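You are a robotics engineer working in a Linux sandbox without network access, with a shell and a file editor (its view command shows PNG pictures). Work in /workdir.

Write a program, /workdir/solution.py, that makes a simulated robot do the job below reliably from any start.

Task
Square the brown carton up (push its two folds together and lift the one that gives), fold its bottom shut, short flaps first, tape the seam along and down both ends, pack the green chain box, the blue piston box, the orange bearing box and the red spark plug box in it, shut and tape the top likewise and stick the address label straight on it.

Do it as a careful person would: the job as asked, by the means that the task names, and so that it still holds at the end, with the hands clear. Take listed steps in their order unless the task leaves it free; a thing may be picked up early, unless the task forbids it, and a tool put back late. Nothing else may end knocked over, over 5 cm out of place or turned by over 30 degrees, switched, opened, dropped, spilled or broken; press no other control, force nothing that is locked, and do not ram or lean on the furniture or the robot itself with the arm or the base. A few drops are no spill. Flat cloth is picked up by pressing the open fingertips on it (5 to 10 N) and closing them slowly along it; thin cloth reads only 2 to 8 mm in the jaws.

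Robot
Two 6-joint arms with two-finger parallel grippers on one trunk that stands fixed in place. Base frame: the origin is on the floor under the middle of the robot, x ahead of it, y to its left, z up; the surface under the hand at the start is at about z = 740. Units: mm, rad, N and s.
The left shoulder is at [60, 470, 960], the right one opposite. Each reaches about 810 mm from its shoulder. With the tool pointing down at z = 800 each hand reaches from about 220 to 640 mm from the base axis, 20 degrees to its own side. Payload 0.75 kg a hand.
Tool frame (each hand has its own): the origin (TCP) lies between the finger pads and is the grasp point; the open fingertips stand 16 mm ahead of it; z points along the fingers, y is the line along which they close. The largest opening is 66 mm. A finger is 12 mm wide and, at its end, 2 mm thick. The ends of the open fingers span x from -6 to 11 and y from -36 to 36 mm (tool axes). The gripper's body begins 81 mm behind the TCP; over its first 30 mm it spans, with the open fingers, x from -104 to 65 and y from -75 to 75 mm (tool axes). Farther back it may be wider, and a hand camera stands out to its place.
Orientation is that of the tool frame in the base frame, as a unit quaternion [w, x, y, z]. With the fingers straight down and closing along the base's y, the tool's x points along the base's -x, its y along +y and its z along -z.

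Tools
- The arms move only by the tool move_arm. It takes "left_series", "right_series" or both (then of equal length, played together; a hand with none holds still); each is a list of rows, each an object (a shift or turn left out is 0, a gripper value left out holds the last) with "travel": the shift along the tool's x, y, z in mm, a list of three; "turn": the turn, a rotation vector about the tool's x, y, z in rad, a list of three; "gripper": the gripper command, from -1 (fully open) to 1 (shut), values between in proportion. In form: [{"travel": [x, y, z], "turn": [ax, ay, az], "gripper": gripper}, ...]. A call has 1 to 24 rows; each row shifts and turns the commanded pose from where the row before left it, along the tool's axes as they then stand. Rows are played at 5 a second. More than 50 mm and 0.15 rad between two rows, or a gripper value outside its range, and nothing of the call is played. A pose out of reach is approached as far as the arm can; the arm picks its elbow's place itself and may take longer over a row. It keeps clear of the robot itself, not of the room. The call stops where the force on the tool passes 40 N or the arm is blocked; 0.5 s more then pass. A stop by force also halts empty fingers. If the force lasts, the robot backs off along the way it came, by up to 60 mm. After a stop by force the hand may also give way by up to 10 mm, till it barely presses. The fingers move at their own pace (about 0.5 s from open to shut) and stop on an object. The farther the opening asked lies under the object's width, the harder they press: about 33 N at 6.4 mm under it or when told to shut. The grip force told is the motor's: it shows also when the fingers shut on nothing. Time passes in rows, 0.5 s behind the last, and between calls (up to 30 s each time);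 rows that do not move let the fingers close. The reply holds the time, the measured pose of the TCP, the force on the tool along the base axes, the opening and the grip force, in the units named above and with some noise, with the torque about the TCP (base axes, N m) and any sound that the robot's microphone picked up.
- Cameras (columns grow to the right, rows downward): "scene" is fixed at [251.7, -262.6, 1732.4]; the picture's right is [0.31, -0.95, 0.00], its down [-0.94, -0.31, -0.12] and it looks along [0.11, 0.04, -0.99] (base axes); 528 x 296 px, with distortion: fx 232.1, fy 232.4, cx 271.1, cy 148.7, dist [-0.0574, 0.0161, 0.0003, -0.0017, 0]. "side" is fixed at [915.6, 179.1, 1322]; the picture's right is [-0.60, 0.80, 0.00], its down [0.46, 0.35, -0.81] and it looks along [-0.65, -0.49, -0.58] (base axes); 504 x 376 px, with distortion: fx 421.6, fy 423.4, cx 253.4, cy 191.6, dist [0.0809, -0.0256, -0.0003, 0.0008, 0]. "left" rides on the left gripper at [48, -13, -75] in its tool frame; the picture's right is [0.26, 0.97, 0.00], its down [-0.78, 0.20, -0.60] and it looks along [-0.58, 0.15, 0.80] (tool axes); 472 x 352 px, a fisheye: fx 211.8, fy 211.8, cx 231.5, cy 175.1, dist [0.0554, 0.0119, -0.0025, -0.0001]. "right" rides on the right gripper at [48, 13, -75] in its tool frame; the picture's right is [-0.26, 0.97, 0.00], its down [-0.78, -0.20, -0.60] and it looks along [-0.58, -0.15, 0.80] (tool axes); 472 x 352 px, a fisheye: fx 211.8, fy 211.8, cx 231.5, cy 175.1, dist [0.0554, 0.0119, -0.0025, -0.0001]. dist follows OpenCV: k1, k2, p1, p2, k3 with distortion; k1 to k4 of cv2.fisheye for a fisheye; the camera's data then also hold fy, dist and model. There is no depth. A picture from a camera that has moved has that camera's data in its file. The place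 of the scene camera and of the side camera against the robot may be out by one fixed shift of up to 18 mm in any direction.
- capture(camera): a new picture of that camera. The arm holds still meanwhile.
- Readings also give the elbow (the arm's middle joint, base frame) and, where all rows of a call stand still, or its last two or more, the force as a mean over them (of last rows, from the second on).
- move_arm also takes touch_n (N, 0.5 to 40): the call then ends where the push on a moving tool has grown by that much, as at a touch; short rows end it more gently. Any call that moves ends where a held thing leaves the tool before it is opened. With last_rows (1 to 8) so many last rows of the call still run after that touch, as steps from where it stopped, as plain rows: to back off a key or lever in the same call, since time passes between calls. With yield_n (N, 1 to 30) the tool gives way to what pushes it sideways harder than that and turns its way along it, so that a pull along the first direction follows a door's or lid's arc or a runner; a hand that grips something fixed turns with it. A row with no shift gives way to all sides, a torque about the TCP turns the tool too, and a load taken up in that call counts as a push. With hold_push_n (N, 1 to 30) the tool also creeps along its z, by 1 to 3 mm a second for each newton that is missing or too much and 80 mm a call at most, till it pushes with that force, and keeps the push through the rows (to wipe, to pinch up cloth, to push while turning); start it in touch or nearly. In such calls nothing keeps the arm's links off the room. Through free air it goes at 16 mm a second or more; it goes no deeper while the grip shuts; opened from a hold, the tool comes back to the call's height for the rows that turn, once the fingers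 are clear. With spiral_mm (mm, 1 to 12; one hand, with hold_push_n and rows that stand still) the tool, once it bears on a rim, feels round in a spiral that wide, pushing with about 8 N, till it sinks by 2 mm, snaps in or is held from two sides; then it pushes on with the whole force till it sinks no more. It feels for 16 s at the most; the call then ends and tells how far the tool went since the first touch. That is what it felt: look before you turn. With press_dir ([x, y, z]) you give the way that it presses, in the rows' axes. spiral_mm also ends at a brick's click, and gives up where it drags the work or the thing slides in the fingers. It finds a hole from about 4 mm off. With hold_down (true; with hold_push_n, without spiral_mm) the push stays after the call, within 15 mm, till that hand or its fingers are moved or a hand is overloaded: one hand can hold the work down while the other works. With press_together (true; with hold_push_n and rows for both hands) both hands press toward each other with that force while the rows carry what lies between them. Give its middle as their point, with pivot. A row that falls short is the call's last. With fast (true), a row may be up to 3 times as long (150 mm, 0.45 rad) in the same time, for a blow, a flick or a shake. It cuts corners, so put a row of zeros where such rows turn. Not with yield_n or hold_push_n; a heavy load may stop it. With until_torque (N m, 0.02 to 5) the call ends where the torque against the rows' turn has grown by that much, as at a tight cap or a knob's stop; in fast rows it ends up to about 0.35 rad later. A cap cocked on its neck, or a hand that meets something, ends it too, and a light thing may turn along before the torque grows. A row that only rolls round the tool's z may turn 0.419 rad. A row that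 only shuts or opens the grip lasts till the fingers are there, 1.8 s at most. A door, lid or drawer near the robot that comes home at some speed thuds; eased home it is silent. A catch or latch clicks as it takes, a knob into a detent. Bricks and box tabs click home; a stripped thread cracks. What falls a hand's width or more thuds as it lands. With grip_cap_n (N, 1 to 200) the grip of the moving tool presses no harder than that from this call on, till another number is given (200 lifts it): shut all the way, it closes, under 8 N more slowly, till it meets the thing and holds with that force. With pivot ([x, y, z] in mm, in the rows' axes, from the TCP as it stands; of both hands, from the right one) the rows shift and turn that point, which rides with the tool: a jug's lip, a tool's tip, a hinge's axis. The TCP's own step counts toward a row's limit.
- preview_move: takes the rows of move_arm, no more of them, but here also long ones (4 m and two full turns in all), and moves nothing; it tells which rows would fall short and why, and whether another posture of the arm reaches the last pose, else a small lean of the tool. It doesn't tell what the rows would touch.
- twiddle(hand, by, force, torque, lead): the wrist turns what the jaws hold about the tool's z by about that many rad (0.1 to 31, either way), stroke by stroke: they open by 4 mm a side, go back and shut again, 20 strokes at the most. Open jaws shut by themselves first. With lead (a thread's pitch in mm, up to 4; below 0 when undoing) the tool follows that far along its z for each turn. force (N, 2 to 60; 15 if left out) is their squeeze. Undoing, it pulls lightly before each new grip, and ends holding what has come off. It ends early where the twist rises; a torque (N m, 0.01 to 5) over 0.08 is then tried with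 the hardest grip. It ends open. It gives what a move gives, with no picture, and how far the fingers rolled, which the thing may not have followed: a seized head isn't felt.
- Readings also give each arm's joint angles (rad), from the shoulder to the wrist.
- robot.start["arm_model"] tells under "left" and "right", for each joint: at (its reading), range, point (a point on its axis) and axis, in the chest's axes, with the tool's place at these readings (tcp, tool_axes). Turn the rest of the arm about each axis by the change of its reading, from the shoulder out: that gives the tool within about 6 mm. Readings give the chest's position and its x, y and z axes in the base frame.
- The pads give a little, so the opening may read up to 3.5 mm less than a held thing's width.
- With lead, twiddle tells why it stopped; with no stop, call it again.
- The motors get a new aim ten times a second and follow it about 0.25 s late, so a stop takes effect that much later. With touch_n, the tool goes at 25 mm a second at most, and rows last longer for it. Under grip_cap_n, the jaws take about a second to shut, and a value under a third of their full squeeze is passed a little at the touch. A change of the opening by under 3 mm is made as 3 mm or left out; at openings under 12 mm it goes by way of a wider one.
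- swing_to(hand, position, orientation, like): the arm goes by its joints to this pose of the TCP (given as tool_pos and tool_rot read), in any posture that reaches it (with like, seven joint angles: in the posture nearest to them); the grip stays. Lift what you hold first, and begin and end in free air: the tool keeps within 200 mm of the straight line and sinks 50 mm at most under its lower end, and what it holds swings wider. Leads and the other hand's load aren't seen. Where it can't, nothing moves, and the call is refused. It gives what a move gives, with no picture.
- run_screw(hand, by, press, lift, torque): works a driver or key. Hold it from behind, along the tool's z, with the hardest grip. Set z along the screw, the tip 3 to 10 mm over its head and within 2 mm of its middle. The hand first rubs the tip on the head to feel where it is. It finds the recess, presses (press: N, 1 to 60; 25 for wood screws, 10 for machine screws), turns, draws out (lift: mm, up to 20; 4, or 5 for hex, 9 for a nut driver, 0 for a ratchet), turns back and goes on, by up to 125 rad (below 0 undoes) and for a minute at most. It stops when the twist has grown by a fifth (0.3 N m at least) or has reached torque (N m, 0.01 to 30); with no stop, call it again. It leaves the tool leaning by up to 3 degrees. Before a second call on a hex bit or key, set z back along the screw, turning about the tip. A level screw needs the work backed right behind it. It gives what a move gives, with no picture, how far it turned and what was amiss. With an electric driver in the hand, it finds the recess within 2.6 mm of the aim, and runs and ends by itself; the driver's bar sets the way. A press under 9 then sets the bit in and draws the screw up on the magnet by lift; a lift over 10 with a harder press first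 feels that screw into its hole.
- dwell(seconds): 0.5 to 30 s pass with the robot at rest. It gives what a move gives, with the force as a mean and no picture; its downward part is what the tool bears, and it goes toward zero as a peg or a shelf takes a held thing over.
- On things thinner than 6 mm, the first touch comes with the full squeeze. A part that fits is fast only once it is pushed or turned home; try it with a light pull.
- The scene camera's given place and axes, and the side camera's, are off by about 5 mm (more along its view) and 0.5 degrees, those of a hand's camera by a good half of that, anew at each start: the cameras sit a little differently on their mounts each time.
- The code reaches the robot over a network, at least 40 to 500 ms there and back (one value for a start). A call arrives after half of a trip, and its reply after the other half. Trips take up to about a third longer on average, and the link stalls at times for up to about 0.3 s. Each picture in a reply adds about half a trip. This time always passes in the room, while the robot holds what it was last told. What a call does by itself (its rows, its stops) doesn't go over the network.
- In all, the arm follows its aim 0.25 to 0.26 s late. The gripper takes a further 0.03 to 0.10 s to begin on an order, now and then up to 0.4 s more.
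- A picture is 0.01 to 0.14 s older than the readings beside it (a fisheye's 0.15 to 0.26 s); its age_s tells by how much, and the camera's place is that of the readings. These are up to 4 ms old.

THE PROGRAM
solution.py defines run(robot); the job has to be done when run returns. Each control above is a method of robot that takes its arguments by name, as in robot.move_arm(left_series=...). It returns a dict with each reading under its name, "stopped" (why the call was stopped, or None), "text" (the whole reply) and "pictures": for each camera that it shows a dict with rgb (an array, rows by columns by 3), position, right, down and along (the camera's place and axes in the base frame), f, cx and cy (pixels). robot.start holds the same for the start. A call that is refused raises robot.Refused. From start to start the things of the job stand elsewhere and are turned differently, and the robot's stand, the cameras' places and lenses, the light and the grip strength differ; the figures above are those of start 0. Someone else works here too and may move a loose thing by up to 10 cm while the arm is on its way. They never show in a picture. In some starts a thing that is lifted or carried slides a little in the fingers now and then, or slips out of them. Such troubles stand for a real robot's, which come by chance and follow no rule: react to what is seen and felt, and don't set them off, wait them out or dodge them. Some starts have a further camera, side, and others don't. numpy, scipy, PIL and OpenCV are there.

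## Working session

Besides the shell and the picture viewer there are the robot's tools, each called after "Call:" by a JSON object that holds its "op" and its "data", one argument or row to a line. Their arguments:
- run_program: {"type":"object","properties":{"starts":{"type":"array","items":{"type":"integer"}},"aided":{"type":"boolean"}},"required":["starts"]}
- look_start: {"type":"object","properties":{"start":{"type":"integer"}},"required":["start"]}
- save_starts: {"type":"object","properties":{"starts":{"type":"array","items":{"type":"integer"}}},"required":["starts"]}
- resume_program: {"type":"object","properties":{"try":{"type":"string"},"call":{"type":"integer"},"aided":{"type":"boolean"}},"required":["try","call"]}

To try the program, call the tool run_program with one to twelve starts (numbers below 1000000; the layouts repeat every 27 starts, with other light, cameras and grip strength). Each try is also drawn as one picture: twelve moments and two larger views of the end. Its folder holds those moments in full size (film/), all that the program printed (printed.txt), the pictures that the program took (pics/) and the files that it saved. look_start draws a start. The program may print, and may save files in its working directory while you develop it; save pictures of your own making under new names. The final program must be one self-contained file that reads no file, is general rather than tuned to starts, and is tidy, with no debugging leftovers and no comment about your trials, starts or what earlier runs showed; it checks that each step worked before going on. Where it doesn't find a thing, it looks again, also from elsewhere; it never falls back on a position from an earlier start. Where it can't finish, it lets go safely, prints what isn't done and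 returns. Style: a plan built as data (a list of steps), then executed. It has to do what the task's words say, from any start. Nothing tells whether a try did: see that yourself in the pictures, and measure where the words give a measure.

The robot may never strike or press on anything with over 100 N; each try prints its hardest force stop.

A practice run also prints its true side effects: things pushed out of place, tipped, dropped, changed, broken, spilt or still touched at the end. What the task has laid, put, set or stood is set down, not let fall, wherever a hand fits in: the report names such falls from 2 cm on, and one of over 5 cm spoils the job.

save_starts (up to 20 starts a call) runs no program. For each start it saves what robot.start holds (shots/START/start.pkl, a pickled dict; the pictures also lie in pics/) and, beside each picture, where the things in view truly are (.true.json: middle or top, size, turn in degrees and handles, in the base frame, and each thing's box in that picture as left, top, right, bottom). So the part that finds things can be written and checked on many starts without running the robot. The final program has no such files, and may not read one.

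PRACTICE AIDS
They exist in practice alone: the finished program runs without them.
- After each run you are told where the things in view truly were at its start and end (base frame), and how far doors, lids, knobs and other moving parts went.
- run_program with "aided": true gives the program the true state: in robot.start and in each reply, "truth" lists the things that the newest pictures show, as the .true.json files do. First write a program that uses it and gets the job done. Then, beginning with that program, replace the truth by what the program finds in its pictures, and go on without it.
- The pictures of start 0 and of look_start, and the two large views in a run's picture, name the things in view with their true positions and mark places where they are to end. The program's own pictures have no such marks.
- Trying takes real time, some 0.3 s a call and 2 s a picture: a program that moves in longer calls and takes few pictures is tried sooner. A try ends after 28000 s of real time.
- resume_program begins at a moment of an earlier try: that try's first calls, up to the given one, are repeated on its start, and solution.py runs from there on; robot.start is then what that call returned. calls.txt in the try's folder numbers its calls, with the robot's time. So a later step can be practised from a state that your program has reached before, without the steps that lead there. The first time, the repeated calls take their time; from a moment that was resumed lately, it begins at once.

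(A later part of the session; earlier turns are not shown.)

```bash
cd /workdir; ls dev dev/src runs | head -100; wc -l dev/src/*.py
```

```text
dev:
__pycache__
bot.py
c48.pkl
cal.pkl
cal.py
dry.py
dry2.py
exp_flip.py
give.py
harness.py
ident.py
ident2.py
l
lay.pkl
lay.py
lib.py
mklay.py
off.py
ref.pkl
ref.py
s
src
survey_test.py
t1.py
t2.py
t3.py
t4.py
t5.py
truecam.pkl
truecam.py
util.py
vis.py

dev/src:
1_geometry.py
2_arm.py
3_view.py
4_things.py
5_carton.py
6_room.py
7_steps.py
8_plan.py

runs:
003_start0
004_start0
005_start19
006_start19
006_start5
007_start19
008_start19
009_start19
010_start19
011_start19
012_start19
013_start19
014_start19
015_start19
016_start19
017_start19
018_start19
019_start19
020_start19
021_start19
022_start19
023_start19
024_start19
025_start19
026_start19
027_start19
028_start19
029_start19
030_start19
031_start19
032_start19
033_start19
034_start19
035_start19
036_start19
037_start19
038_start19
039_start19
040_start19
041_start19
042_start19
043_start19
044_start19
045_start19
046_start19
047_start19
048_start27
048_start29
048_start30
048_start31
048_start34
048_start37
048_start47
048_start49
  162 dev/src/1_geometry.py
  238 dev/src/2_arm.py
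  287 dev/src/3_view.py
  132 dev/src/4_things.py
   66 dev/src/5_carton.py
  233 dev/src/6_room.py
  612 dev/src/7_steps.py
   39 dev/src/8_plan.py
 1769 total
```

```bash
cd /workdir; cat dev/src/1_geometry.py dev/src/2_arm.py
```

```text
"""Makes up a flat carton, packs four boxes in it, tapes it shut and labels it.

Units are mm and N. Angles are in degrees, except joint angles, which are in rad.
A pose is a 4 x 4 matrix in the base frame; a solid is a (pose, half sizes) pair.
"""
import heapq
from collections import namedtuple
from dataclasses import dataclass, field, replace
from itertools import combinations, islice, product

import cv2
import numpy as np
from scipy.optimize import least_squares
from scipy.spatial.transform import Rotation

X, Y, Z = np.eye(3)
NONE = np.zeros(3)
TABLE = 740.0


class Trouble(Exception):
    """Something did not turn out as intended."""


# ---------------------------------------------------------------- geometry

def sin(a):
    return np.sin(np.radians(a))


def cos(a):
    return np.cos(np.radians(a))


def wrap(a, period=360):
    return (a + period / 2) % period - period / 2


def norm(v):
    return np.linalg.norm(v, axis=-1)


def unit(v):
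    v = np.asarray(v, float)
    return v / (norm(v)[..., None] + 1e-12)


def cross(a, b):
    return np.array([a[1] * b[2] - a[2] * b[1], a[2] * b[0] - a[0] * b[2], a[0] * b[1] - a[1] * b[0]])


def heading(a):
    return np.array([cos(a), sin(a), 0.0])


def bearing(v):
    return np.degrees(np.arctan2(v[1], v[0]))


def rx(a):
    c, s = cos(a), sin(a)
    return np.array([[1, 0, 0], [0, c, -s], [0, s, c]])


def ry(a):
    c, s = cos(a), sin(a)
    return np.array([[c, 0, s], [0, 1, 0], [-s, 0, c]])


def rz(a):
    c, s = cos(a), sin(a)
    return np.array([[c, -s, 0], [s, c, 0], [0, 0, 1]])


def rotvec(R):
    return Rotation.from_matrix(R).as_rotvec()


def pose(p=NONE, R=np.eye(3)):
    T = np.eye(4)
    T[:3, :3], T[:3, 3] = R, p
    return T


def nudge(v):
    """The pose of a small shift and a rotation vector."""
    return pose(v[:3], Rotation.from_rotvec(v[3:]).as_matrix())


def inverse(T):
    return pose(-T[:3, :3].T @ T[:3, 3], T[:3, :3].T)


def apply(T, points):
    return np.asarray(points, float) @ T[:3, :3].T + T[:3, 3]


def shift(T, d):
    return pose(T[:3, 3] + d, T[:3, :3])


def about(point, R):
    return pose(point, R) @ pose(-np.asarray(point, float))


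def between(A, B, k):
    turn = Rotation.from_rotvec(rotvec(A[:3, :3].T @ B[:3, :3]) * k).as_matrix()
    return pose(A[:3, 3] * (1 - k) + B[:3, 3] * k, A[:3, :3] @ turn)


def apart(A, B):
    """How far two poses lie apart, in mm and in rad."""
    return norm(A[:3, 3] - B[:3, 3]), np.arccos(np.clip((np.sum(A[:3, :3] * B[:3, :3]) - 1) / 2, -1, 1))


def axes(z, x=None, y=None):
    """The orientation with this z axis, and its x or y axis as near as can be to the one given."""
    z = unit(z)
    x = np.asarray(cross(y, z) if x is None else x, float)
    x = unit(x - z * (x @ z))
    return np.column_stack([x, cross(z, x), z])


def leaning(toward, tilt):
    """Where the fingers point when the hand leans from the vertical toward a level direction."""
    return -toward * sin(tilt) - Z * cos(tilt)


def tip(point, z, x=None, y=None):
    """The tool pose that has the fingertips at a point."""
    R = axes(z, x, y)
    return pose(np.asarray(point, float) - 16 * R[:, 2], R)


def solid(T, low, high):
    low, high = np.array(low, float), np.array(high, float)
    return T @ pose((low + high) / 2), np.abs(high - low) / 2


def gaps(balls, solids):
    """The least distance from each ball (x, y, z, radius) to any of the solids."""
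    least = np.full(balls.shape[:-1], 999.0)
    for T, half in solids:
        out = np.abs((balls[..., :3] - T[:3, 3]) @ T[:3, :3]) - half
        least = np.minimum(least, norm(np.maximum(out, 0)) + np.minimum(out.max(-1), 0))
    return least - balls[..., 3]


def moved(T, balls):
    return np.column_stack([apply(T, balls[:, :3]), balls[:, 3]])


def filling(solids, step=30):
    """Balls that roughly fill the solids."""
    balls = []
    for T, half in solids:
        r = min(max(half.min(), 6), step)
        lines = [np.linspace(r - h, h - r, 2 + int(2 * (h - r) / step)) if h > r + 1 else [0] for h in half]
        balls += [(*apply(T, p), r) for p in product(*lines)]
    return np.array(balls)


# ---------------------------------------------------------------- the arms

LOW = np.array([-3.054, -1.815, 0.035, -3.054, 0.10, -3.054])
HIGH = np.array([3.054, 1.2217, 3.1067, 3.054, 2.199, 3.054])
FLANGE = np.array([[0, 0, 1.0], [0, 1, 0], [-1, 0, 0]])
UPPER_ARM, FOREARM, HAND = np.array([60, 0, 300.0]), 300.0, 200.0
STICKING = np.array([5.0, 11.5, 10.0, 4.0, 2.5, 5.0]) / 1000  # rad by which a moving joint trails
GIVE = np.array([13.0, 4.0, 3.7, 12.0, 4.5, 12.0]) / 1e6  # rad per N mm
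OPEN = 66.0

# The hand as balls in the tool frame; a finger's y is counted from its pad.
FINGER = np.array([(x, r, z, r) for z, r, xs in ((12, 3, (-1, 6)), (0, 4, (-3, 9)), (-16, 6, (-4, 12)),
                                                 (-38, 9, (-5, 16)), (-60, 12, (-6, 20))) for x in xs], float)
PALM = np.array([(x, y, -93, 13) for x in (-17, 17) for y in (-62, -31, 0, 31, 62)]
                + [(46, 0, -82, 19), (-82, 0, -110, 24), (-50, 0, -120, 24),
                   (0, 0, -130, 38), (0, 0, -165, 36), (0, 0, -200, 36)], float)
TIPS = 2 * len(FINGER)

Aim = namedtuple("Aim", "pose push", defaults=[NONE])
Load = namedtuple("Load", "balls weight centre nose", defaults=[np.zeros((0, 4)), 0.0, NONE, NONE])


class Arm:
    """One arm's kinematics and state. Joint angles are true ones: the reading plus the zero error."""

    def __init__(self, name, start):
        self.name = name
        self.side = 1 if name == "right" else -1
        self.shoulder = np.array([60, -470 * self.side, 960.0])
        self.zero = np.zeros(6)
        self.load = Load()
        self.softness, self.lessons = np.array([0.35, 0.7]), [(0.01, 0, 0.0035), (0, 0.01, 0.007)]
        self.read(start)
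        self.opening = self.width
        self.mount = inverse(self.told) @ camera_pose(start["pictures"][name])
        self.blind = np.zeros(np.shape(start["pictures"][name]["rgb"])[:2], bool)
        self.table_tones = NONE
        self.restart()

    def read(self, reply):
        w, *v = reply[self.name + "_tool_rot"]
        self.told = pose(reply[self.name + "_tool_pos"], Rotation.from_quat([*v, w]).as_matrix())
        self.reading = np.delete(np.array(reply[self.name + "_joint angles"], float), 2)
        self.width = reply[self.name + "_grip_width"]

    def restart(self):
        """Takes the measured pose as the commanded one, as the robot does after a stop."""
        self.command, self.order, self.aim = self.told, self.reading, self.reading + self.zero
        self.sense, self.push = np.zeros(6), NONE

    @property
    def goal(self):
        return self.forward(self.aim)

    @property
    def at(self):
        return self.forward(self.reading + self.zero)

    @property
    def miss(self):
        """By how much the tool is off its goal."""
        return self.at[:3, 3] - self.goal[:3, 3]

    def chain(self, q):
        """The tool's pose, and a point on and the direction of each joint's axis."""
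        s, a = self.side, np.degrees(q)
        waist = rz(s * a[0])
        elbow = self.shoulder + waist @ ry(a[1]) @ UPPER_ARM
        forearm = waist @ ry(a[1] + a[2] - 90)
        wrist = elbow + FOREARM * forearm[:, 0]
        rolled = forearm @ rx(s * a[3])
        hand = rolled @ ry(a[4]) @ rx(s * a[5])
        points = [self.shoulder, self.shoulder, elbow, wrist, wrist, wrist]
        directions = [s * Z, waist[:, 1], waist[:, 1], s * forearm[:, 0], rolled[:, 1], s * hand[:, 0]]
        return pose(wrist + HAND * hand[:, 0], hand @ FLANGE), points, directions

    def forward(self, q):
        return self.chain(q)[0]

    def solve(self, T):
        """The joint angles for a tool pose, elbow up and wrist bent down; None if there are none."""
        w = T[:3, 3] - HAND * T[:3, 2] - self.shoulder
        d, upper, s = norm(w), norm(UPPER_ARM), self.side
        if not 120 < d < upper + FOREARM - 2:
            return None
        waist, rise = np.arctan2(w[1], w[0]), np.arcsin(w[2] / d)
        up = rise + np.arccos((upper ** 2 + d * d - FOREARM ** 2) / (2 * upper * d))
        fore = rise - np.arccos((FOREARM ** 2 + d * d - upper ** 2) / (2 * FOREARM * d))
        lift = np.arctan2(UPPER_ARM[2], UPPER_ARM[0]) - up
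        M = (rz(np.degrees(waist)) @ ry(-np.degrees(fore))).T @ T[:3, :3] @ FLANGE.T
        q = np.array([s * waist, lift, np.pi / 2 - lift - fore, s * np.arctan2(M[1, 0], -M[2, 0]),
                      np.arccos(np.clip(M[0, 0], -1, 1)), s * np.arctan2(M[0, 1], M[0, 2])])
        return q if self.slack(q) > 0 else None

    def slack(self, q):
        """How far the joints are from their ends, in rad."""
        return min((q - self.zero - LOW).min(), (HIGH - q + self.zero).min())

    def yielding(self, q, sense, push):
        """By how much the joints fall short of their order at q: by sag, by friction, and under load and push."""
        T, points, directions = self.chain(q)
        R, load = T[:3, :3], self.load
        upper, fore, hand = points[2] - points[1], points[3] - points[2], 100 * R[:, 2] - 12 * R[:, 0]
        weights = [NONE, 44 * upper + 44 * fore + 33 * hand, 30 * (fore + hand), 70 * hand, 56 * hand, 60 * hand]
        force = push + load.weight * Z
        torque = cross(R @ load.nose, push) + cross(R @ load.centre, load.weight * Z)
        sag = [cross(a, w)[2] / 1e6 for a, w in zip(directions, weights)]
        strain = [a @ (cross(T[:3, 3] - p, force) + torque) for p, a in zip(points, directions)]
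        return np.array([sag, STICKING * sense, GIVE * strain])

    def order_for(self, q, sense, push):
        """What the soft joints must be told so that they come to rest at q."""
        return q - self.zero + [*self.softness, 1] @ self.yielding(q, sense, push)

    def learn(self):
        """Fits this arm's sag and friction anew, after a move through free air."""
        sag, friction, strain = self.yielding(self.aim, self.sense, self.push)
        self.lessons += list(zip(sag, friction, self.order - self.reading - strain))[:3]
        table = np.array(self.lessons)
        self.softness = np.linalg.lstsq(table[:, :2], table[:, 2], rcond=None)[0].clip(0, 1.3)

    def balls(self, q, opening=None, load=None):
        """The arm as balls: the fingers first, then the rest of the hand, the links and the load."""
        T, points, _ = self.chain(q)
        finger = FINGER + [0, (self.opening if opening is None else opening) / 2, 0, 0]
        links = [(*(a + (b - a) * k), 30) for a, b, ks in ((points[3], points[2], np.linspace(0.15, 1, 6)),
                                                           (points[2], points[1], (0.2, 0.4, 0.6))) for k in ks]
        hand = np.vstack([finger, finger * [1, -1, 1, 1], PALM])
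        return np.vstack([moved(T, hand), links, moved(T, (load or self.load).balls)])


def clearance(a, b):
    """The least distance between two sets of balls."""
    return (norm(a[:, None, :3] - b[None, :, :3]) - a[:, None, 3] - b[None, :, 3]).min()


def as_aims(way):
    way = way if isinstance(way, list) else [way]
    return [a if isinstance(a, Aim) else Aim(a) for a in way]


def subdivide(ways, step, turn):
    """Cuts the arms' ways, which are of equal length, into equally many short steps."""
    fine = {arm: way[:1] for arm, way in ways.items()}
    for i in range(1, len(next(iter(ways.values())))):
        legs = {arm: way[i - 1:i + 1] for arm, way in ways.items()}
        rows = max(max(*np.divide(apart(a.pose, b.pose), (step, turn)), norm(a.push - b.push) / 4, 1)
                   for a, b in legs.values())
        rows = int(np.ceil(rows - 1e-6))
        for arm, (a, b) in legs.items():
            fine[arm] += [Aim(between(a.pose, b.pose, k), a.push + (b.push - a.push) * k)
                          for k in np.arange(1, rows + 1) / rows]
    return fine


class Rig:
    """Moves the two arms and takes pictures."""

    def __init__(self, robot):
        self.robot = robot
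        self.left, self.right = self.arms = Arm("left", robot.start), Arm("right", robot.start)
        self.sounds = []

    def other(self, arm):
        return self.left if arm is self.right else self.right

    def take(self, reply):
        for arm in self.arms:
            arm.read(reply)
        for line in reply["text"].splitlines():
            if "heard:" in line:
                self.sounds += line.split("heard:")[1].replace(",", " ").split()
        return reply

    def play(self, paths, grips=None, settle=1):
        """Takes the arms through lists of (joint angles, push); grips are openings in mm."""
        grips, tracks = grips or {}, {}
        length = max([len(path) for path in paths.values()], default=0) + settle
        for arm in (a for a in self.arms if a in paths or a in grips):
            path = paths.get(arm) or [(arm.aim, arm.push)]
            q, sense = arm.aim, arm.sense
            tracks[arm] = [(q, sense, arm.push, arm.order, arm.command)]
            for following, push in path + path[-1:] * (length - len(path)):
                q, sense = following, np.clip(sense + (following - q) / 0.002, -1, 1)
                order = arm.order_for(q, sense, push)
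                tracks[arm].append((q, sense, push, order, arm.forward(order)))
            arm.opening = grips.get(arm, arm.opening)
        i = 0
        while i < length:
            if any(np.greater(apart(t[i][4], t[i + 1][4]), (48, 0.145)).any() for t in tracks.values()):
                for arm, track in tracks.items():
                    middle = [(a + b) / 2 for a, b in zip(track[i][:4], track[i + 1][:4])]
                    track.insert(i + 1, (*middle, arm.forward(middle[3])))
                length += 1
            else:
                i += 1
        for first in range(0, length, 24):
            self.send({arm: track[first:first + 25] for arm, track in tracks.items()}, grips)

    def send(self, tracks, grips):
        series = {}
        for arm, track in tracks.items():
            grip = {"gripper": float(1 - 2 * grips[arm] / OPEN)} if arm in grips else {}
            steps = [inverse(a[4]) @ b[4] for a, b in zip(track, track[1:])]
            series[arm.name + "_series"] = [
                {"travel": d[:3, 3].tolist(), "turn": rotvec(d[:3, :3]).tolist(), **grip} for d in steps]
        reply = self.take(self.robot.move_arm(**series))
        for arm, track in tracks.items():
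            arm.aim, arm.sense, arm.push, arm.order, arm.command = track[-1]
        if reply["stopped"] or "out of reach" in reply["text"]:
            for arm in tracks:
                arm.restart()
            raise Trouble("a move ended early (%s)" % (reply["stopped"] or "out of reach"))

    def move(self, ways, grips=None, step=12, turn=0.11, settle=1):
        """Takes the tools along straight lines through poses, or through aims that also push."""
        ways = {arm: [Aim(arm.goal, arm.push)] + as_aims(way) for arm, way in ways.items()}
        paths = {arm: [(arm.solve(a.pose), a.push) for a in way[1:]]
                 for arm, way in subdivide(ways, step, turn).items()}
        for arm, path in paths.items():
            qs = [arm.aim] + [q for q, _ in path]
            if any(q is None for q in qs) or np.abs(np.diff(qs, axis=0)).max() > 1:
                raise Trouble("the %s arm cannot follow its way" % arm.name)
        self.play(paths, grips, settle)

    def grip(self, grips):
        self.play({}, grips, settle=2)
        for arm in grips:
            arm.opening = arm.width

    def slide(self, offsets, **manner):
        """Shifts the tools and ends their push."""
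        self.move({arm: shift(arm.goal, offset) for arm, offset in offsets.items()}, **manner)

    def look(self, arm):
        return View(self.robot.capture(camera=arm.name)["pictures"][arm.name], arm, self.other(arm))
```

```bash
cd /workdir; cat dev/src/3_view.py dev/src/4_things.py dev/src/5_carton.py
```

```text
# ---------------------------------------------------------------- pictures

def camera_pose(picture):
    R = np.column_stack([picture["right"], picture["down"], picture["along"]])
    return pose(picture["position"], Rotation.from_matrix(R).as_matrix())


def sample(image, pixels):
    """The image's values at any array of pixel places; zero outside it."""
    flat = np.asarray(pixels, np.float32).reshape(-1, 2)
    padded = np.pad(flat, ((0, -len(flat) % 512), (0, 0))).reshape(-1, 512, 2)
    values = cv2.remap(image, padded, None, cv2.INTER_LINEAR).reshape(padded.shape[0] * 512, -1)
    return values[:len(flat)].reshape(pixels.shape[:-1] + image.shape[2:])


def disc(radius):
    return cv2.getStructuringElement(cv2.MORPH_ELLIPSE, (2 * radius + 1, 2 * radius + 1))


def ramp(value, zero, one):
    return np.clip((value - zero) / (one - zero), 0, 1)


def level_grid(x, y, z, step):
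    """The points of a level plane, x along the rows and y along the columns."""
    xs, ys = np.arange(*x, step), np.arange(*y, step)
    return np.stack(np.broadcast_arrays(xs[:, None], ys[None, :], float(z)), -1)


# What a pixel looks like, from the logs of its red and blue shares and its brightness against the table's.
LOOKS = {
    "foreign": lambda r, b, v: ramp(np.hypot(r, b), 0.05, 0.25),
    "green": lambda r, b, v: ramp(r, -0.24, -0.4) * ramp(b, 0.33, 0.24),
    "blue": lambda r, b, v: ramp(r, -0.26, -0.4) * ramp(b, 0.34, 0.46),
    "orange": lambda r, b, v: ramp(b, -0.04, -0.2),
    "red": lambda r, b, v: ramp(r, 0.1, 0.6) * ramp(b, -0.05, 0.08),
    "white": lambda r, b, v: ramp(np.hypot(r + 0.21, b - 0.3), 0.2, 0.1) * ramp(v, -0.2, 0.4),
    "grey": lambda r, b, v: ramp(np.hypot(r + 0.23, b - 0.35), 0.22, 0.12) * ramp(v, 0.15, -0.15),
    "ink": lambda r, b, v: ramp(cv2.morphologyEx(v, cv2.MORPH_BLACKHAT, disc(5)), 0.08, 0.5)
    * ramp(cv2.dilate(np.hypot(r, b), disc(4)), 0.3, 0.18),
    "shade": lambda r, b, v: 3 * np.dstack([r, b, v]),
}


class View:
    """A picture from a hand's fisheye camera. Its pose follows the arm's calibration."""

    def __init__(self, picture, arm, other):
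        self.arm, self.reading = arm, arm.reading
        self.focal = np.array([picture["f"], picture["fy"]])
        self.centre = np.array([picture["cx"], picture["cy"]])
        self.lens = np.array(picture["dist"])
        logs = np.log(cv2.GaussianBlur(np.asarray(picture["rgb"], np.float32), (0, 0), 0.7) + 8)
        self.tones = np.dstack([logs[..., 0] - logs[..., 1], logs[..., 2] - logs[..., 1], logs.mean(2)])
        self.hiding = other.balls(other.reading + other.zero)
        self.known = {}
        self.update()

    def update(self):
        """Works out the camera's pose, and which pixels show the room rather than the robot."""
        self.pose = self.arm.forward(self.reading + self.arm.zero) @ self.arm.mount
        self.eye = self.pose[:3, 3]
        free = np.pad(~self.arm.blind[3:-3, 3:-3], 3).astype(np.uint8)
        for ball in self.hiding:
            radius = (ball[3] + 6) / norm(ball[:3] - self.eye) * self.focal[0]
            cv2.circle(free, tuple(int(c) for c in self.project(ball[:3]).clip(-999, 999)), int(radius), 0, -1)
        self.free = free * np.uint8(255)

    def looks(self, kind):
            channels = [np.ascontiguousarray(c) for c in np.moveaxis(self.tones - self.arm.table_tones, 2, 0)]
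            self.known[kind] = LOOKS[kind](*channels).astype(np.float32)
        return self.known[kind]

    def shows(self, pixels):
        return sample(self.free, pixels) == 255

    def project(self, points):
        Q = (points - self.eye) @ self.pose[:3, :3]
        r = np.hypot(Q[..., 0], Q[..., 1]) + 1e-9
        angle = np.minimum(np.arctan2(r, Q[..., 2]), 1.9)
        return Q[..., :2] * (angle * self.stretch(angle) / r)[..., None] * self.focal + self.centre

    def stretch(self, angle):
        k, a = self.lens, angle * angle
        return 1 + a * (k[0] + a * (k[1] + a * (k[2] + a * k[3])))

    def rays(self, pixels):
        """The directions of pixels, in the camera's frame."""
        m = (pixels - self.centre) / self.focal
        angle = r = norm(m) + 1e-9
        for _ in range(12):
            angle = r / self.stretch(angle)
        return np.concatenate([m * (np.sin(angle) / r)[..., None], np.cos(angle)[..., None]], -1)


def learn_camera(arm, views):
    """Learns which pixels the open hand covers, and the table's colour as this camera gives it."""
    views = [view for view in views if view.arm is arm]
    dark = [(view.tones[..., 2] < 4.55) & (norm(view.tones[..., :2]) < 0.25) for view in views]
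    hand = cv2.morphologyEx(np.all(dark, 0).astype(np.uint8), cv2.MORPH_CLOSE, disc(4))
    arm.blind = cv2.dilate(cv2.morphologyEx(hand, cv2.MORPH_OPEN, disc(1)), disc(3)) > 0
    tones = []
    for view in views:
        view.update()
        pixels = view.project(level_grid((370, 560), (-600, 300), TABLE, 8))
        tones.append(sample(view.tones, pixels)[view.shows(pixels)])
    arm.table_tones = np.median(np.vstack(tones), 0)


def from_above(views, kinds, grid):
    """How much each point of a grid looks like each kind; near views count most, unseen points not at all."""
    totals, weights = dict.fromkeys(kinds, 0), 0.01
    for view in views:
        pixels = view.project(grid)
        weight = view.shows(pixels) * (300 / norm(grid - view.eye)) ** 5
        weights = weights + weight
        for kind in totals:
            totals[kind] = totals[kind] + weight * sample(view.looks(kind), pixels)
    return {kind: (total / weights).astype(np.float32) for kind, total in totals.items()}


def spot(views, zones, height, x, y, turns, step=2.5, taken=()):
    """Where on the table a pattern fits best, and how well. A zone is (kind, weight, x range, y range)."""
    size = int(max(np.hypot(np.abs(xs).max(), np.abs(ys).max()) for _, _, xs, ys in zones) / step) + 1
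    border = np.array([-size, size]) * step
    grid = level_grid(x + border, y + border, TABLE + height, step)
    maps = from_above(views, [zone[0] for zone in zones], grid)
    grid = grid[size:-size, size:-size]
    barred = gaps(np.dstack([grid, np.zeros(grid.shape[:2])]), taken) < 5
    offsets = level_grid(border + [0, step / 2], border + [0, step / 2], 0, step)
    best = -np.inf, None
    for turn in turns:
        local, kernels = offsets @ rz(turn), dict.fromkeys(maps, 0)
        for kind, weight, *ranges in zones:
            inside = np.prod([ramp(np.minimum(local[..., i] - low, high - local[..., i]), -step / 2, step / 2)
                              for i, (low, high) in enumerate(ranges)], 0)
            kernels[kind] = kernels[kind] + weight * inside / inside.sum()
        score = sum(cv2.filter2D(maps[kind], -1, kernel.astype(np.float32)) for kind, kernel in kernels.items())
        score = score[size:-size, size:-size] - 9 * barred
        if score.max() > best[0]:
            best = score.max(), pose(grid.reshape(-1, 3)[score.argmax()] - height * Z, rz(turn))
    return best


def edges(solids, step=6):
    """Points along the edges of the solids, and the edges' directions. Card has no thickness here."""
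    points, directions = [], []
    for T, half in solids:
        half = np.where(half < 2.5, 0, half)
        for axis in np.flatnonzero(half):
            along, count = np.eye(3)[axis], int(2 * half[axis] / step) + 1
            line = np.outer(np.linspace(-1, 1, count + 2)[1:-1] * half[axis], along)
            for corner in {tuple(half * signs * (1 - along) + 0.0) for signs in product((-1, 1), repeat=3)}:
                points.append(apply(T, line + corner))
                directions.append(np.tile(T[:3, axis], (count, 1)))
    points, directions = np.vstack(points), np.vstack(directions)
    first = np.unique(np.round(points / 3), axis=0, return_index=True)[1]
    return points[first], directions[first]


def hidden(points, eye, solids):
    """Which points cannot be seen from the eye for the solids."""
    covered = np.zeros(len(points), bool)
    for T, half in solids:
        half, start = np.maximum(half - 2, 0.01), apply(inverse(T), points)
        way = unit(apply(inverse(T), eye) - start) + 1e-9
        a, b = (-half - start) / way, (half - start) / way
        covered |= np.minimum(np.maximum(a, b).min(1), norm(points - eye)) > np.maximum(np.minimum(a, b).max(1), 4)
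    return covered


class Outline:
    """The edges of something as the views should show them, to be tried at small shifts and turns."""

    def __init__(self, views, kind, lines, solids):
        self.kind, self.parts = kind, []
        points, directions = lines
        self.middle = points.mean(0)
        for view in views:
            pixels = view.project(points)
            seen = ~hidden(points, view.eye, solids) & view.shows(pixels)
            if seen.any():
                along = view.project(points[seen] + directions[seen]) - pixels[seen]
                self.parts.append((view, points[seen], unit(along)[:, ::-1] * [-1, 1], norm(along)))
        self.length = sum(part[3].sum() for part in self.parts)

    def placing(self, x, y, turn):
        return shift(about(self.middle, rz(turn)), (x, y, 0))

    def contrast(self, placings, blur):
        """The mean contrast across the edges, from 0 to 1, for each of the placings."""
        total, placings = np.zeros(len(placings)), np.array(placings)
        for view, points, across, weights in self.parts:
            pixels = view.project(points @ placings[:, :3, :3].transpose(0, 2, 1) + placings[:, None, :3, 3])
            image = cv2.GaussianBlur(view.looks(self.kind), (0, 0), 0.6 * blur)
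            step = sample(image, pixels + blur * across) - sample(image, pixels - blur * across)
            step = norm(step) if step.ndim == 3 else np.abs(step)
            total += (step / (step + 0.3) * view.shows(pixels)) @ weights
        return total / (self.length + 1)

    def fit(self, spread, placing=None):
        """The placing, within a spread of its three figures, that lays the edges best on the pictures."""
        best, spread, placing = np.zeros(3), np.array(spread, float), placing or self.placing
        pattern = np.array(list(product(np.linspace(-1, 1, 7), repeat=3)))
        while spread[0] > 1:
            trials = best + pattern * spread
            best = trials[self.contrast([placing(*t) for t in trials], np.clip(spread[0] / 4, 1, 3)).argmax()]
            spread *= 0.45
        return placing(*best), self.contrast([placing(*best)], 1.2)[0]


# ---------------------------------------------------------------- calibration

SPREAD = np.r_[np.radians([1.0, 0.8, 1.0, 2.5, 1.8, 2.5]), [2] * 3, [0.005] * 3]


def landmarks(view):
    """Striking spots of a view as seen from above: their places on the table, rays and descriptors."""
    grid = level_grid((150, 850), (-700, 560), TABLE + 12, 1.5)
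    pixels = view.project(grid)
    usable = view.shows(pixels) & (norm(grid - view.eye) < 560)
    grey = cv2.GaussianBlur(sample(view.tones, pixels)[..., 2], (0, 0), 0.5)
    grey = np.clip(grey * 110 - 360, 0, 255).astype(np.uint8)
    sift = cv2.SIFT_create(contrastThreshold=0.012, edgeThreshold=8)
    found = sift.detect(grey, cv2.erode(usable.astype(np.uint8), disc(4)))
    upright = {k.pt: cv2.KeyPoint(*k.pt, k.size, 0, k.response, k.octave) for k in found if k.size < 24}
    if len(upright) < 3:
        return None
    spots, descriptors = sift.compute(grey, list(upright.values()))
    places = sample(grid.astype(np.float32), np.array([k.pt for k in spots]))
    return places, view.rays(view.project(places)), descriptors


class Calibration:
    """Finds the joints' zero errors and the cameras' mounts that make the rays to the same spots meet."""

    def __init__(self, arms, views):
        self.arms, self.views, self.mounts = arms, views, [arm.mount for arm in arms]
        self.errors = np.zeros(2 * len(SPREAD))
        marks, pairs = [landmarks(view) for view in views], []
        for i, j in combinations([i for i, mark in enumerate(marks) if mark], 2):
            (p, a, d), (q, b, e) = marks[i], marks[j]
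            unlike = np.sqrt(np.maximum((d * d).sum(1)[:, None] + (e * e).sum(1) - 2 * d @ e.T, 0))
            unlike[norm(p[:, None] - q) > 90] = 500
            pairs += [(i, a[m], j, b[n]) for m, n in enumerate(unlike.argmin(1))
                      if unlike[m, n] < min(0.75 * np.partition(unlike[m], 1)[1], 300) and unlike[:, n].argmin() == m]
        if len(pairs) < 60:
            raise Trouble("the pictures of the table have too little in common")
        self.pairs = [np.array(column) for column in zip(*pairs)]

    def meet(self, errors):
        """For each pair of rays: by how much they miss each other, where they meet, and their parallax."""
        for arm, mount, part in zip(self.arms, self.mounts, np.split(errors, 2)):
            arm.zero, arm.mount = (part * SPREAD)[:6], mount @ nudge((part * SPREAD)[6:])
        poses = np.array([view.arm.forward(view.reading + view.arm.zero) @ view.arm.mount for view in self.views])
        slopes, feet = [], []
        for numbers, rays in (self.pairs[:2], self.pairs[2:]):
            way = np.einsum("nab,nb->na", poses[numbers, :3, :3], rays)
            slopes.append(way / way[:, 2:])
            feet.append(poses[numbers, :3, 3] + slopes[-1] * (TABLE - poses[numbers, 2:3, 3]))
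        parallax, gap = slopes[0] - slopes[1], feet[1] - feet[0]
        rise = (gap * parallax).sum(1) / ((parallax ** 2).sum(1) + 1e-4)
        return np.cross(unit(parallax), gap)[:, 2], feet[0] + slopes[0] * rise[:, None], norm(parallax)

    def refine(self, scales, tops=()):
        """Spots that lie on one of the tops, which are solids, must also come out at its height."""
        for scale in scales:
            miss, points, lever = self.meet(self.errors)
            level, trust = np.full(len(miss), TABLE + 15), np.full(len(miss), scale / 60)
            for T, half in tops:
                on = (np.abs(apply(inverse(T), points) - half * Z) < [half[0], half[1], 6 * scale]).all(1)
                level[on], trust[on] = T[2, 3] + half[2], 0.7
            astray = (points[:, 2] - points[:, 2].clip(TABLE, TABLE + 80)) * lever
            weight = 1 / (1 + (miss ** 2 + astray ** 2) / (2 * scale) ** 2) / scale

            def residuals(errors):
                miss, points, lever = self.meet(errors)
                return np.r_[miss * weight, (points[:, 2] - level) * lever * weight * trust, errors]
            self.errors = least_squares(residuals, self.errors, max_nfev=6).x
        miss = self.meet(self.errors)[0]
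        for view in self.views:
            view.update()
        if np.mean(np.abs(miss) < 3) < 0.45:
            raise Trouble("the pictures of the table do not agree")


# ---------------------------------------------------------------- the things on the table

ANYWHERE = (190, 700), (-660, 380)


@dataclass(eq=False)
class Thing:
    """A rigid thing. Its frame lies on what it stands on; parts are pairs of opposite corners."""
    name: str
    parts: list
    zones: list
    height: float
    turns: np.ndarray
    least: float
    edged: str = None
    haunt: tuple = ANYWHERE
    period: int = 0
    pose: np.ndarray = None

    def solids(self, T=None):
        return [solid(self.pose if T is None else T, *part) for part in self.parts]

    def lines(self, T):
        return edges(self.solids(T)[:1], 4)

    def find(self, views, reach=None, taken=()):
        """Looks for the thing, within reach of its last place if that is given; tells whether the views show it."""
        area = [(c - reach, c + reach) for c in self.place[:2]] if reach else self.haunt
        score, T = spot(views, self.zones, self.height, *area, self.turns, taken=taken)
        self.score=score
        if score < self.least:
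            return False
        if self.edged:
            T = Outline(views, self.edged, self.lines(T), self.solids(T) + list(taken)).fit((6, 6, 6))[0] @ T
        if reach and self.period:
            T = T @ pose(R=rz(self.period * round((self.turn - bearing(T[:3, 0])) / self.period)))
        self.pose = T
        return True

    @property
    def place(self):
        return self.pose[:3, 3]

    @property
    def turn(self):
        return bearing(self.pose[:3, 0])


def rim(kind, weight, x, y, gap, width):
    """Four zones round a rectangle with half sizes x and y."""
    near, far = np.array([x, y]) + gap, np.array([x, y]) + gap + width
    return [(kind, weight / 4, (near[0], far[0]), (-y, y)), (kind, weight / 4, (-far[0], -near[0]), (-y, y)),
            (kind, weight / 4, (-x, x), (near[1], far[1])), (kind, weight / 4, (-x, x), (-far[1], -near[1]))]


def small_box(name, length, width, height):
    x, y, colour = length / 2, width / 2, name.split()[0]
    zones = [(colour, 1.5, (-x, x), (-y, y)), ("foreign", 1, (-x, x), (-y, y)), ("grey", -1, (-x, x), (-y, y)),
             *rim(colour, -2, x, y, 6, 12), *rim("foreign", -1, x, y, 1, 10)]
    period = 90 if length == width else 180
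    return Thing(name, [((-x, -y, 0), (x, y, height))], zones, height, np.arange(0, period, 6), 0.6, "foreign",
                 ((190, 700), (-300, 400)), period)


class Gun(Thing):
    """The tape gun on its side: x runs from the handle to the roller."""

    def lines(self, T):
        angles = np.arange(0, 360, 8)
        hub = apply(T, [(35.3, 8.5, 58) + 32 * heading(a) for a in angles])
        points, directions = edges(self.solids(T)[:1], 4)
        return np.vstack([points, hub]), np.vstack([directions, [heading(a + 90) @ T[:3, :3].T for a in angles]])


def tape_gun():
    parts = [((-153, -28, 14), (-34, -8, 44)), ((-14, -41, 0), (85, 58, 58)), ((85, -62, 2), (153, -15, 56))]
    zones = [("red", 1, (-150, -38), (-28, -8)), ("red", -0.5, (-150, -45), (-48, -36)),
             ("red", -0.5, (-150, -45), (0, 12)), ("red", 1, (10, 60), (-16, 33)),
             ("orange", 0.3, (72, 88), (-12, 28)), ("orange", 0.3, (15, 55), (46, 60))]
    return Gun("tape gun", parts, zones, 52, np.arange(-60, 61, 4), 1.1, "red")


def address_label():
    """The label on its feeder: x runs from the overhanging end to the far end."""
    parts = [((-57, -38, 74.9), (57, 38, 75.1)), ((-33, -60, 0), (85, 60, 74))]
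    zones = [("white", 1, (-57, 57), (-38, 38)), ("white", -0.5, (-80, -60), (-38, 38)),
             ("grey", 0.35, (-28, 80), (42, 58)), ("grey", 0.35, (-28, 80), (-58, -42)),
             ("grey", 0.3, (61, 82), (-40, 40))]
    return Thing("address label", parts, zones, 75, np.arange(-60, 61, 4), 0.9, "white")


def flat_carton():
    """x runs from the fold that stays down to the one that gives; the bottom flaps are on the -y side."""
    zones = [("ink", 0.5, (37, 43), (52, 118)), ("ink", 0.5, (37, 43), (-118, -52)),
             ("ink", 0.15, (-95, 235), (47, 53)), ("ink", 0.15, (-95, 235), (-53, -47)),
             ("ink", 1, (62, 218), (-18, 0)), ("ink", -1, (-90, 28), (-40, 40)),
             ("ink", -0.5, (52, 230), (60, 112)), ("ink", -0.5, (52, 230), (-112, -60)),
             ("foreign", -0.5, (-95, 235), (-115, 115))]
    parts = [((-100, -120, 0), (240, 120, 11))]
    return Thing("flat carton", parts, zones, 11, np.arange(-180, 180, 3), 0.25, "shade")


class Poster(Thing):
    """The leaflet that leans back behind the work place; its frame is at its foot."""

    def solids(self, T=None):
        return [solid(self.pose @ pose(R=ry(18)), (0, -212, 0), (100, 212, 290))]


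def poster():
    zones = [("white", 1, (0, 25), (-205, 205)), ("white", -1, (-25, 0), (-205, 205)),
             ("white", -0.3, (0, 20), (220, 260)), ("white", -0.3, (0, 20), (-260, -220))]
    return Poster("leaflet", [], zones, 4, np.arange(-24, 25, 3), 0.25, haunt=((520, 800), (-350, 100)))


def table_edge(views):
    grid = level_grid((150, 460), (-560, 240), TABLE, 3)
    foreign = np.median(from_above(views, ["foreign"], grid)["foreign"], 1)
    return grid[np.argmax(np.cumsum(foreign - 0.5)), 0, 0]


def table_spots(views, edge):
    """Places where a box may be put down, if nothing of the job lies there; trays stand to the left."""
    grid = level_grid((max(edge + 40, 230), 620), (-340, 360), TABLE, 5)
    foreign = cv2.blur(from_above(views, ["foreign"], grid)["foreign"], (23, 23))
    return grid[::4, ::4][((grid[..., 1] < 190) | (foreign < 0.12))[::4, ::4]]


BOXES = {"green chain box": (90, 50, 22), "blue piston box": (54, 54, 42),
         "orange bearing box": (46, 46, 20), "red spark plug box": (85, 24, 24)}


# ---------------------------------------------------------------- the carton

LONG, SHORT, WALL, FLAP = 203.0, 144.0, 101.0, 70.0
ON_FLAPS, ON_BOTTOM = 168.0, 100.0  # height of the upper hinges while it stands on its top flaps, or upright


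@dataclass(frozen=True, eq=False)
class Carton:
    """The opened carton. Its frame lies under its middle, x along the long walls; flap angles count inward."""
    pose: np.ndarray
    shear: float = 90.0
    rim: float = ON_FLAPS
    short: float = 0.0
    long: float = 0.0

    def hinges(self):
        """The frames of the upper hinges of the -y, +x, +y and -x walls, each with y pointing inward."""
        across = heading(self.shear) * SHORT / 2
        walls = [(-across, 0, 4), (X * LONG / 2, self.shear, 0),
                 (across, 180, 4), (-X * LONG / 2, 180 + self.shear, 0)]
        return [self.pose @ pose(middle + (self.rim + rise) * Z, rz(turn)) for middle, turn, rise in walls]

    def solids(self):
        parts = []
        for hinge, half, angle in zip(self.hinges(), [LONG / 2, SHORT / 2] * 2, [self.long, self.short] * 2):
            parts += [solid(hinge, (-half, -1.5, -self.rim), (half, 1.5, 0)),
                      solid(hinge @ pose(R=rx(-angle)), (3 - half, -1.5, 0), (half - 3, 1.5, FLAP))]
        return parts

    def point(self, x, y, z):
        """A point given in the carton's axes, its height counted from the rim."""
        return apply(self.pose, (x, y, self.rim + z))

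    @property
    def along(self):
        return self.pose[:3, 0]

    @property
    def across(self):
        return self.pose[:3, 1]

    def varied(self, **values):
        """The carton in each combination of these figures."""
        return [replace(self, **dict(zip(values, row))) for row in product(*values.values())]


def on_table(x, y, turn):
    return pose((x, y, TABLE), rz(turn))


def lying(flat, shear):
    """The carton on its side, opened from the flat one's pose to this angle."""
    middle = (SHORT / 2 * cos(shear), FLAP + WALL / 2, 2 + SHORT / 2 * sin(shear))
    return Carton(flat @ pose(middle, rx(90)), shear)


def likeliest(views, cartons, reach, turn):
    """Of these cartons, each shifted and turned a little, the one whose edges the views show best."""
    fits = []
    for carton in cartons:
        outline = Outline(views, "shade", edges(carton.solids(), 8), carton.solids())
        placing, contrast = outline.fit((reach, reach, turn))
        fits.append((replace(carton, pose=placing @ carton.pose), contrast))
    return max(fits, key=lambda fit: fit[1])
```

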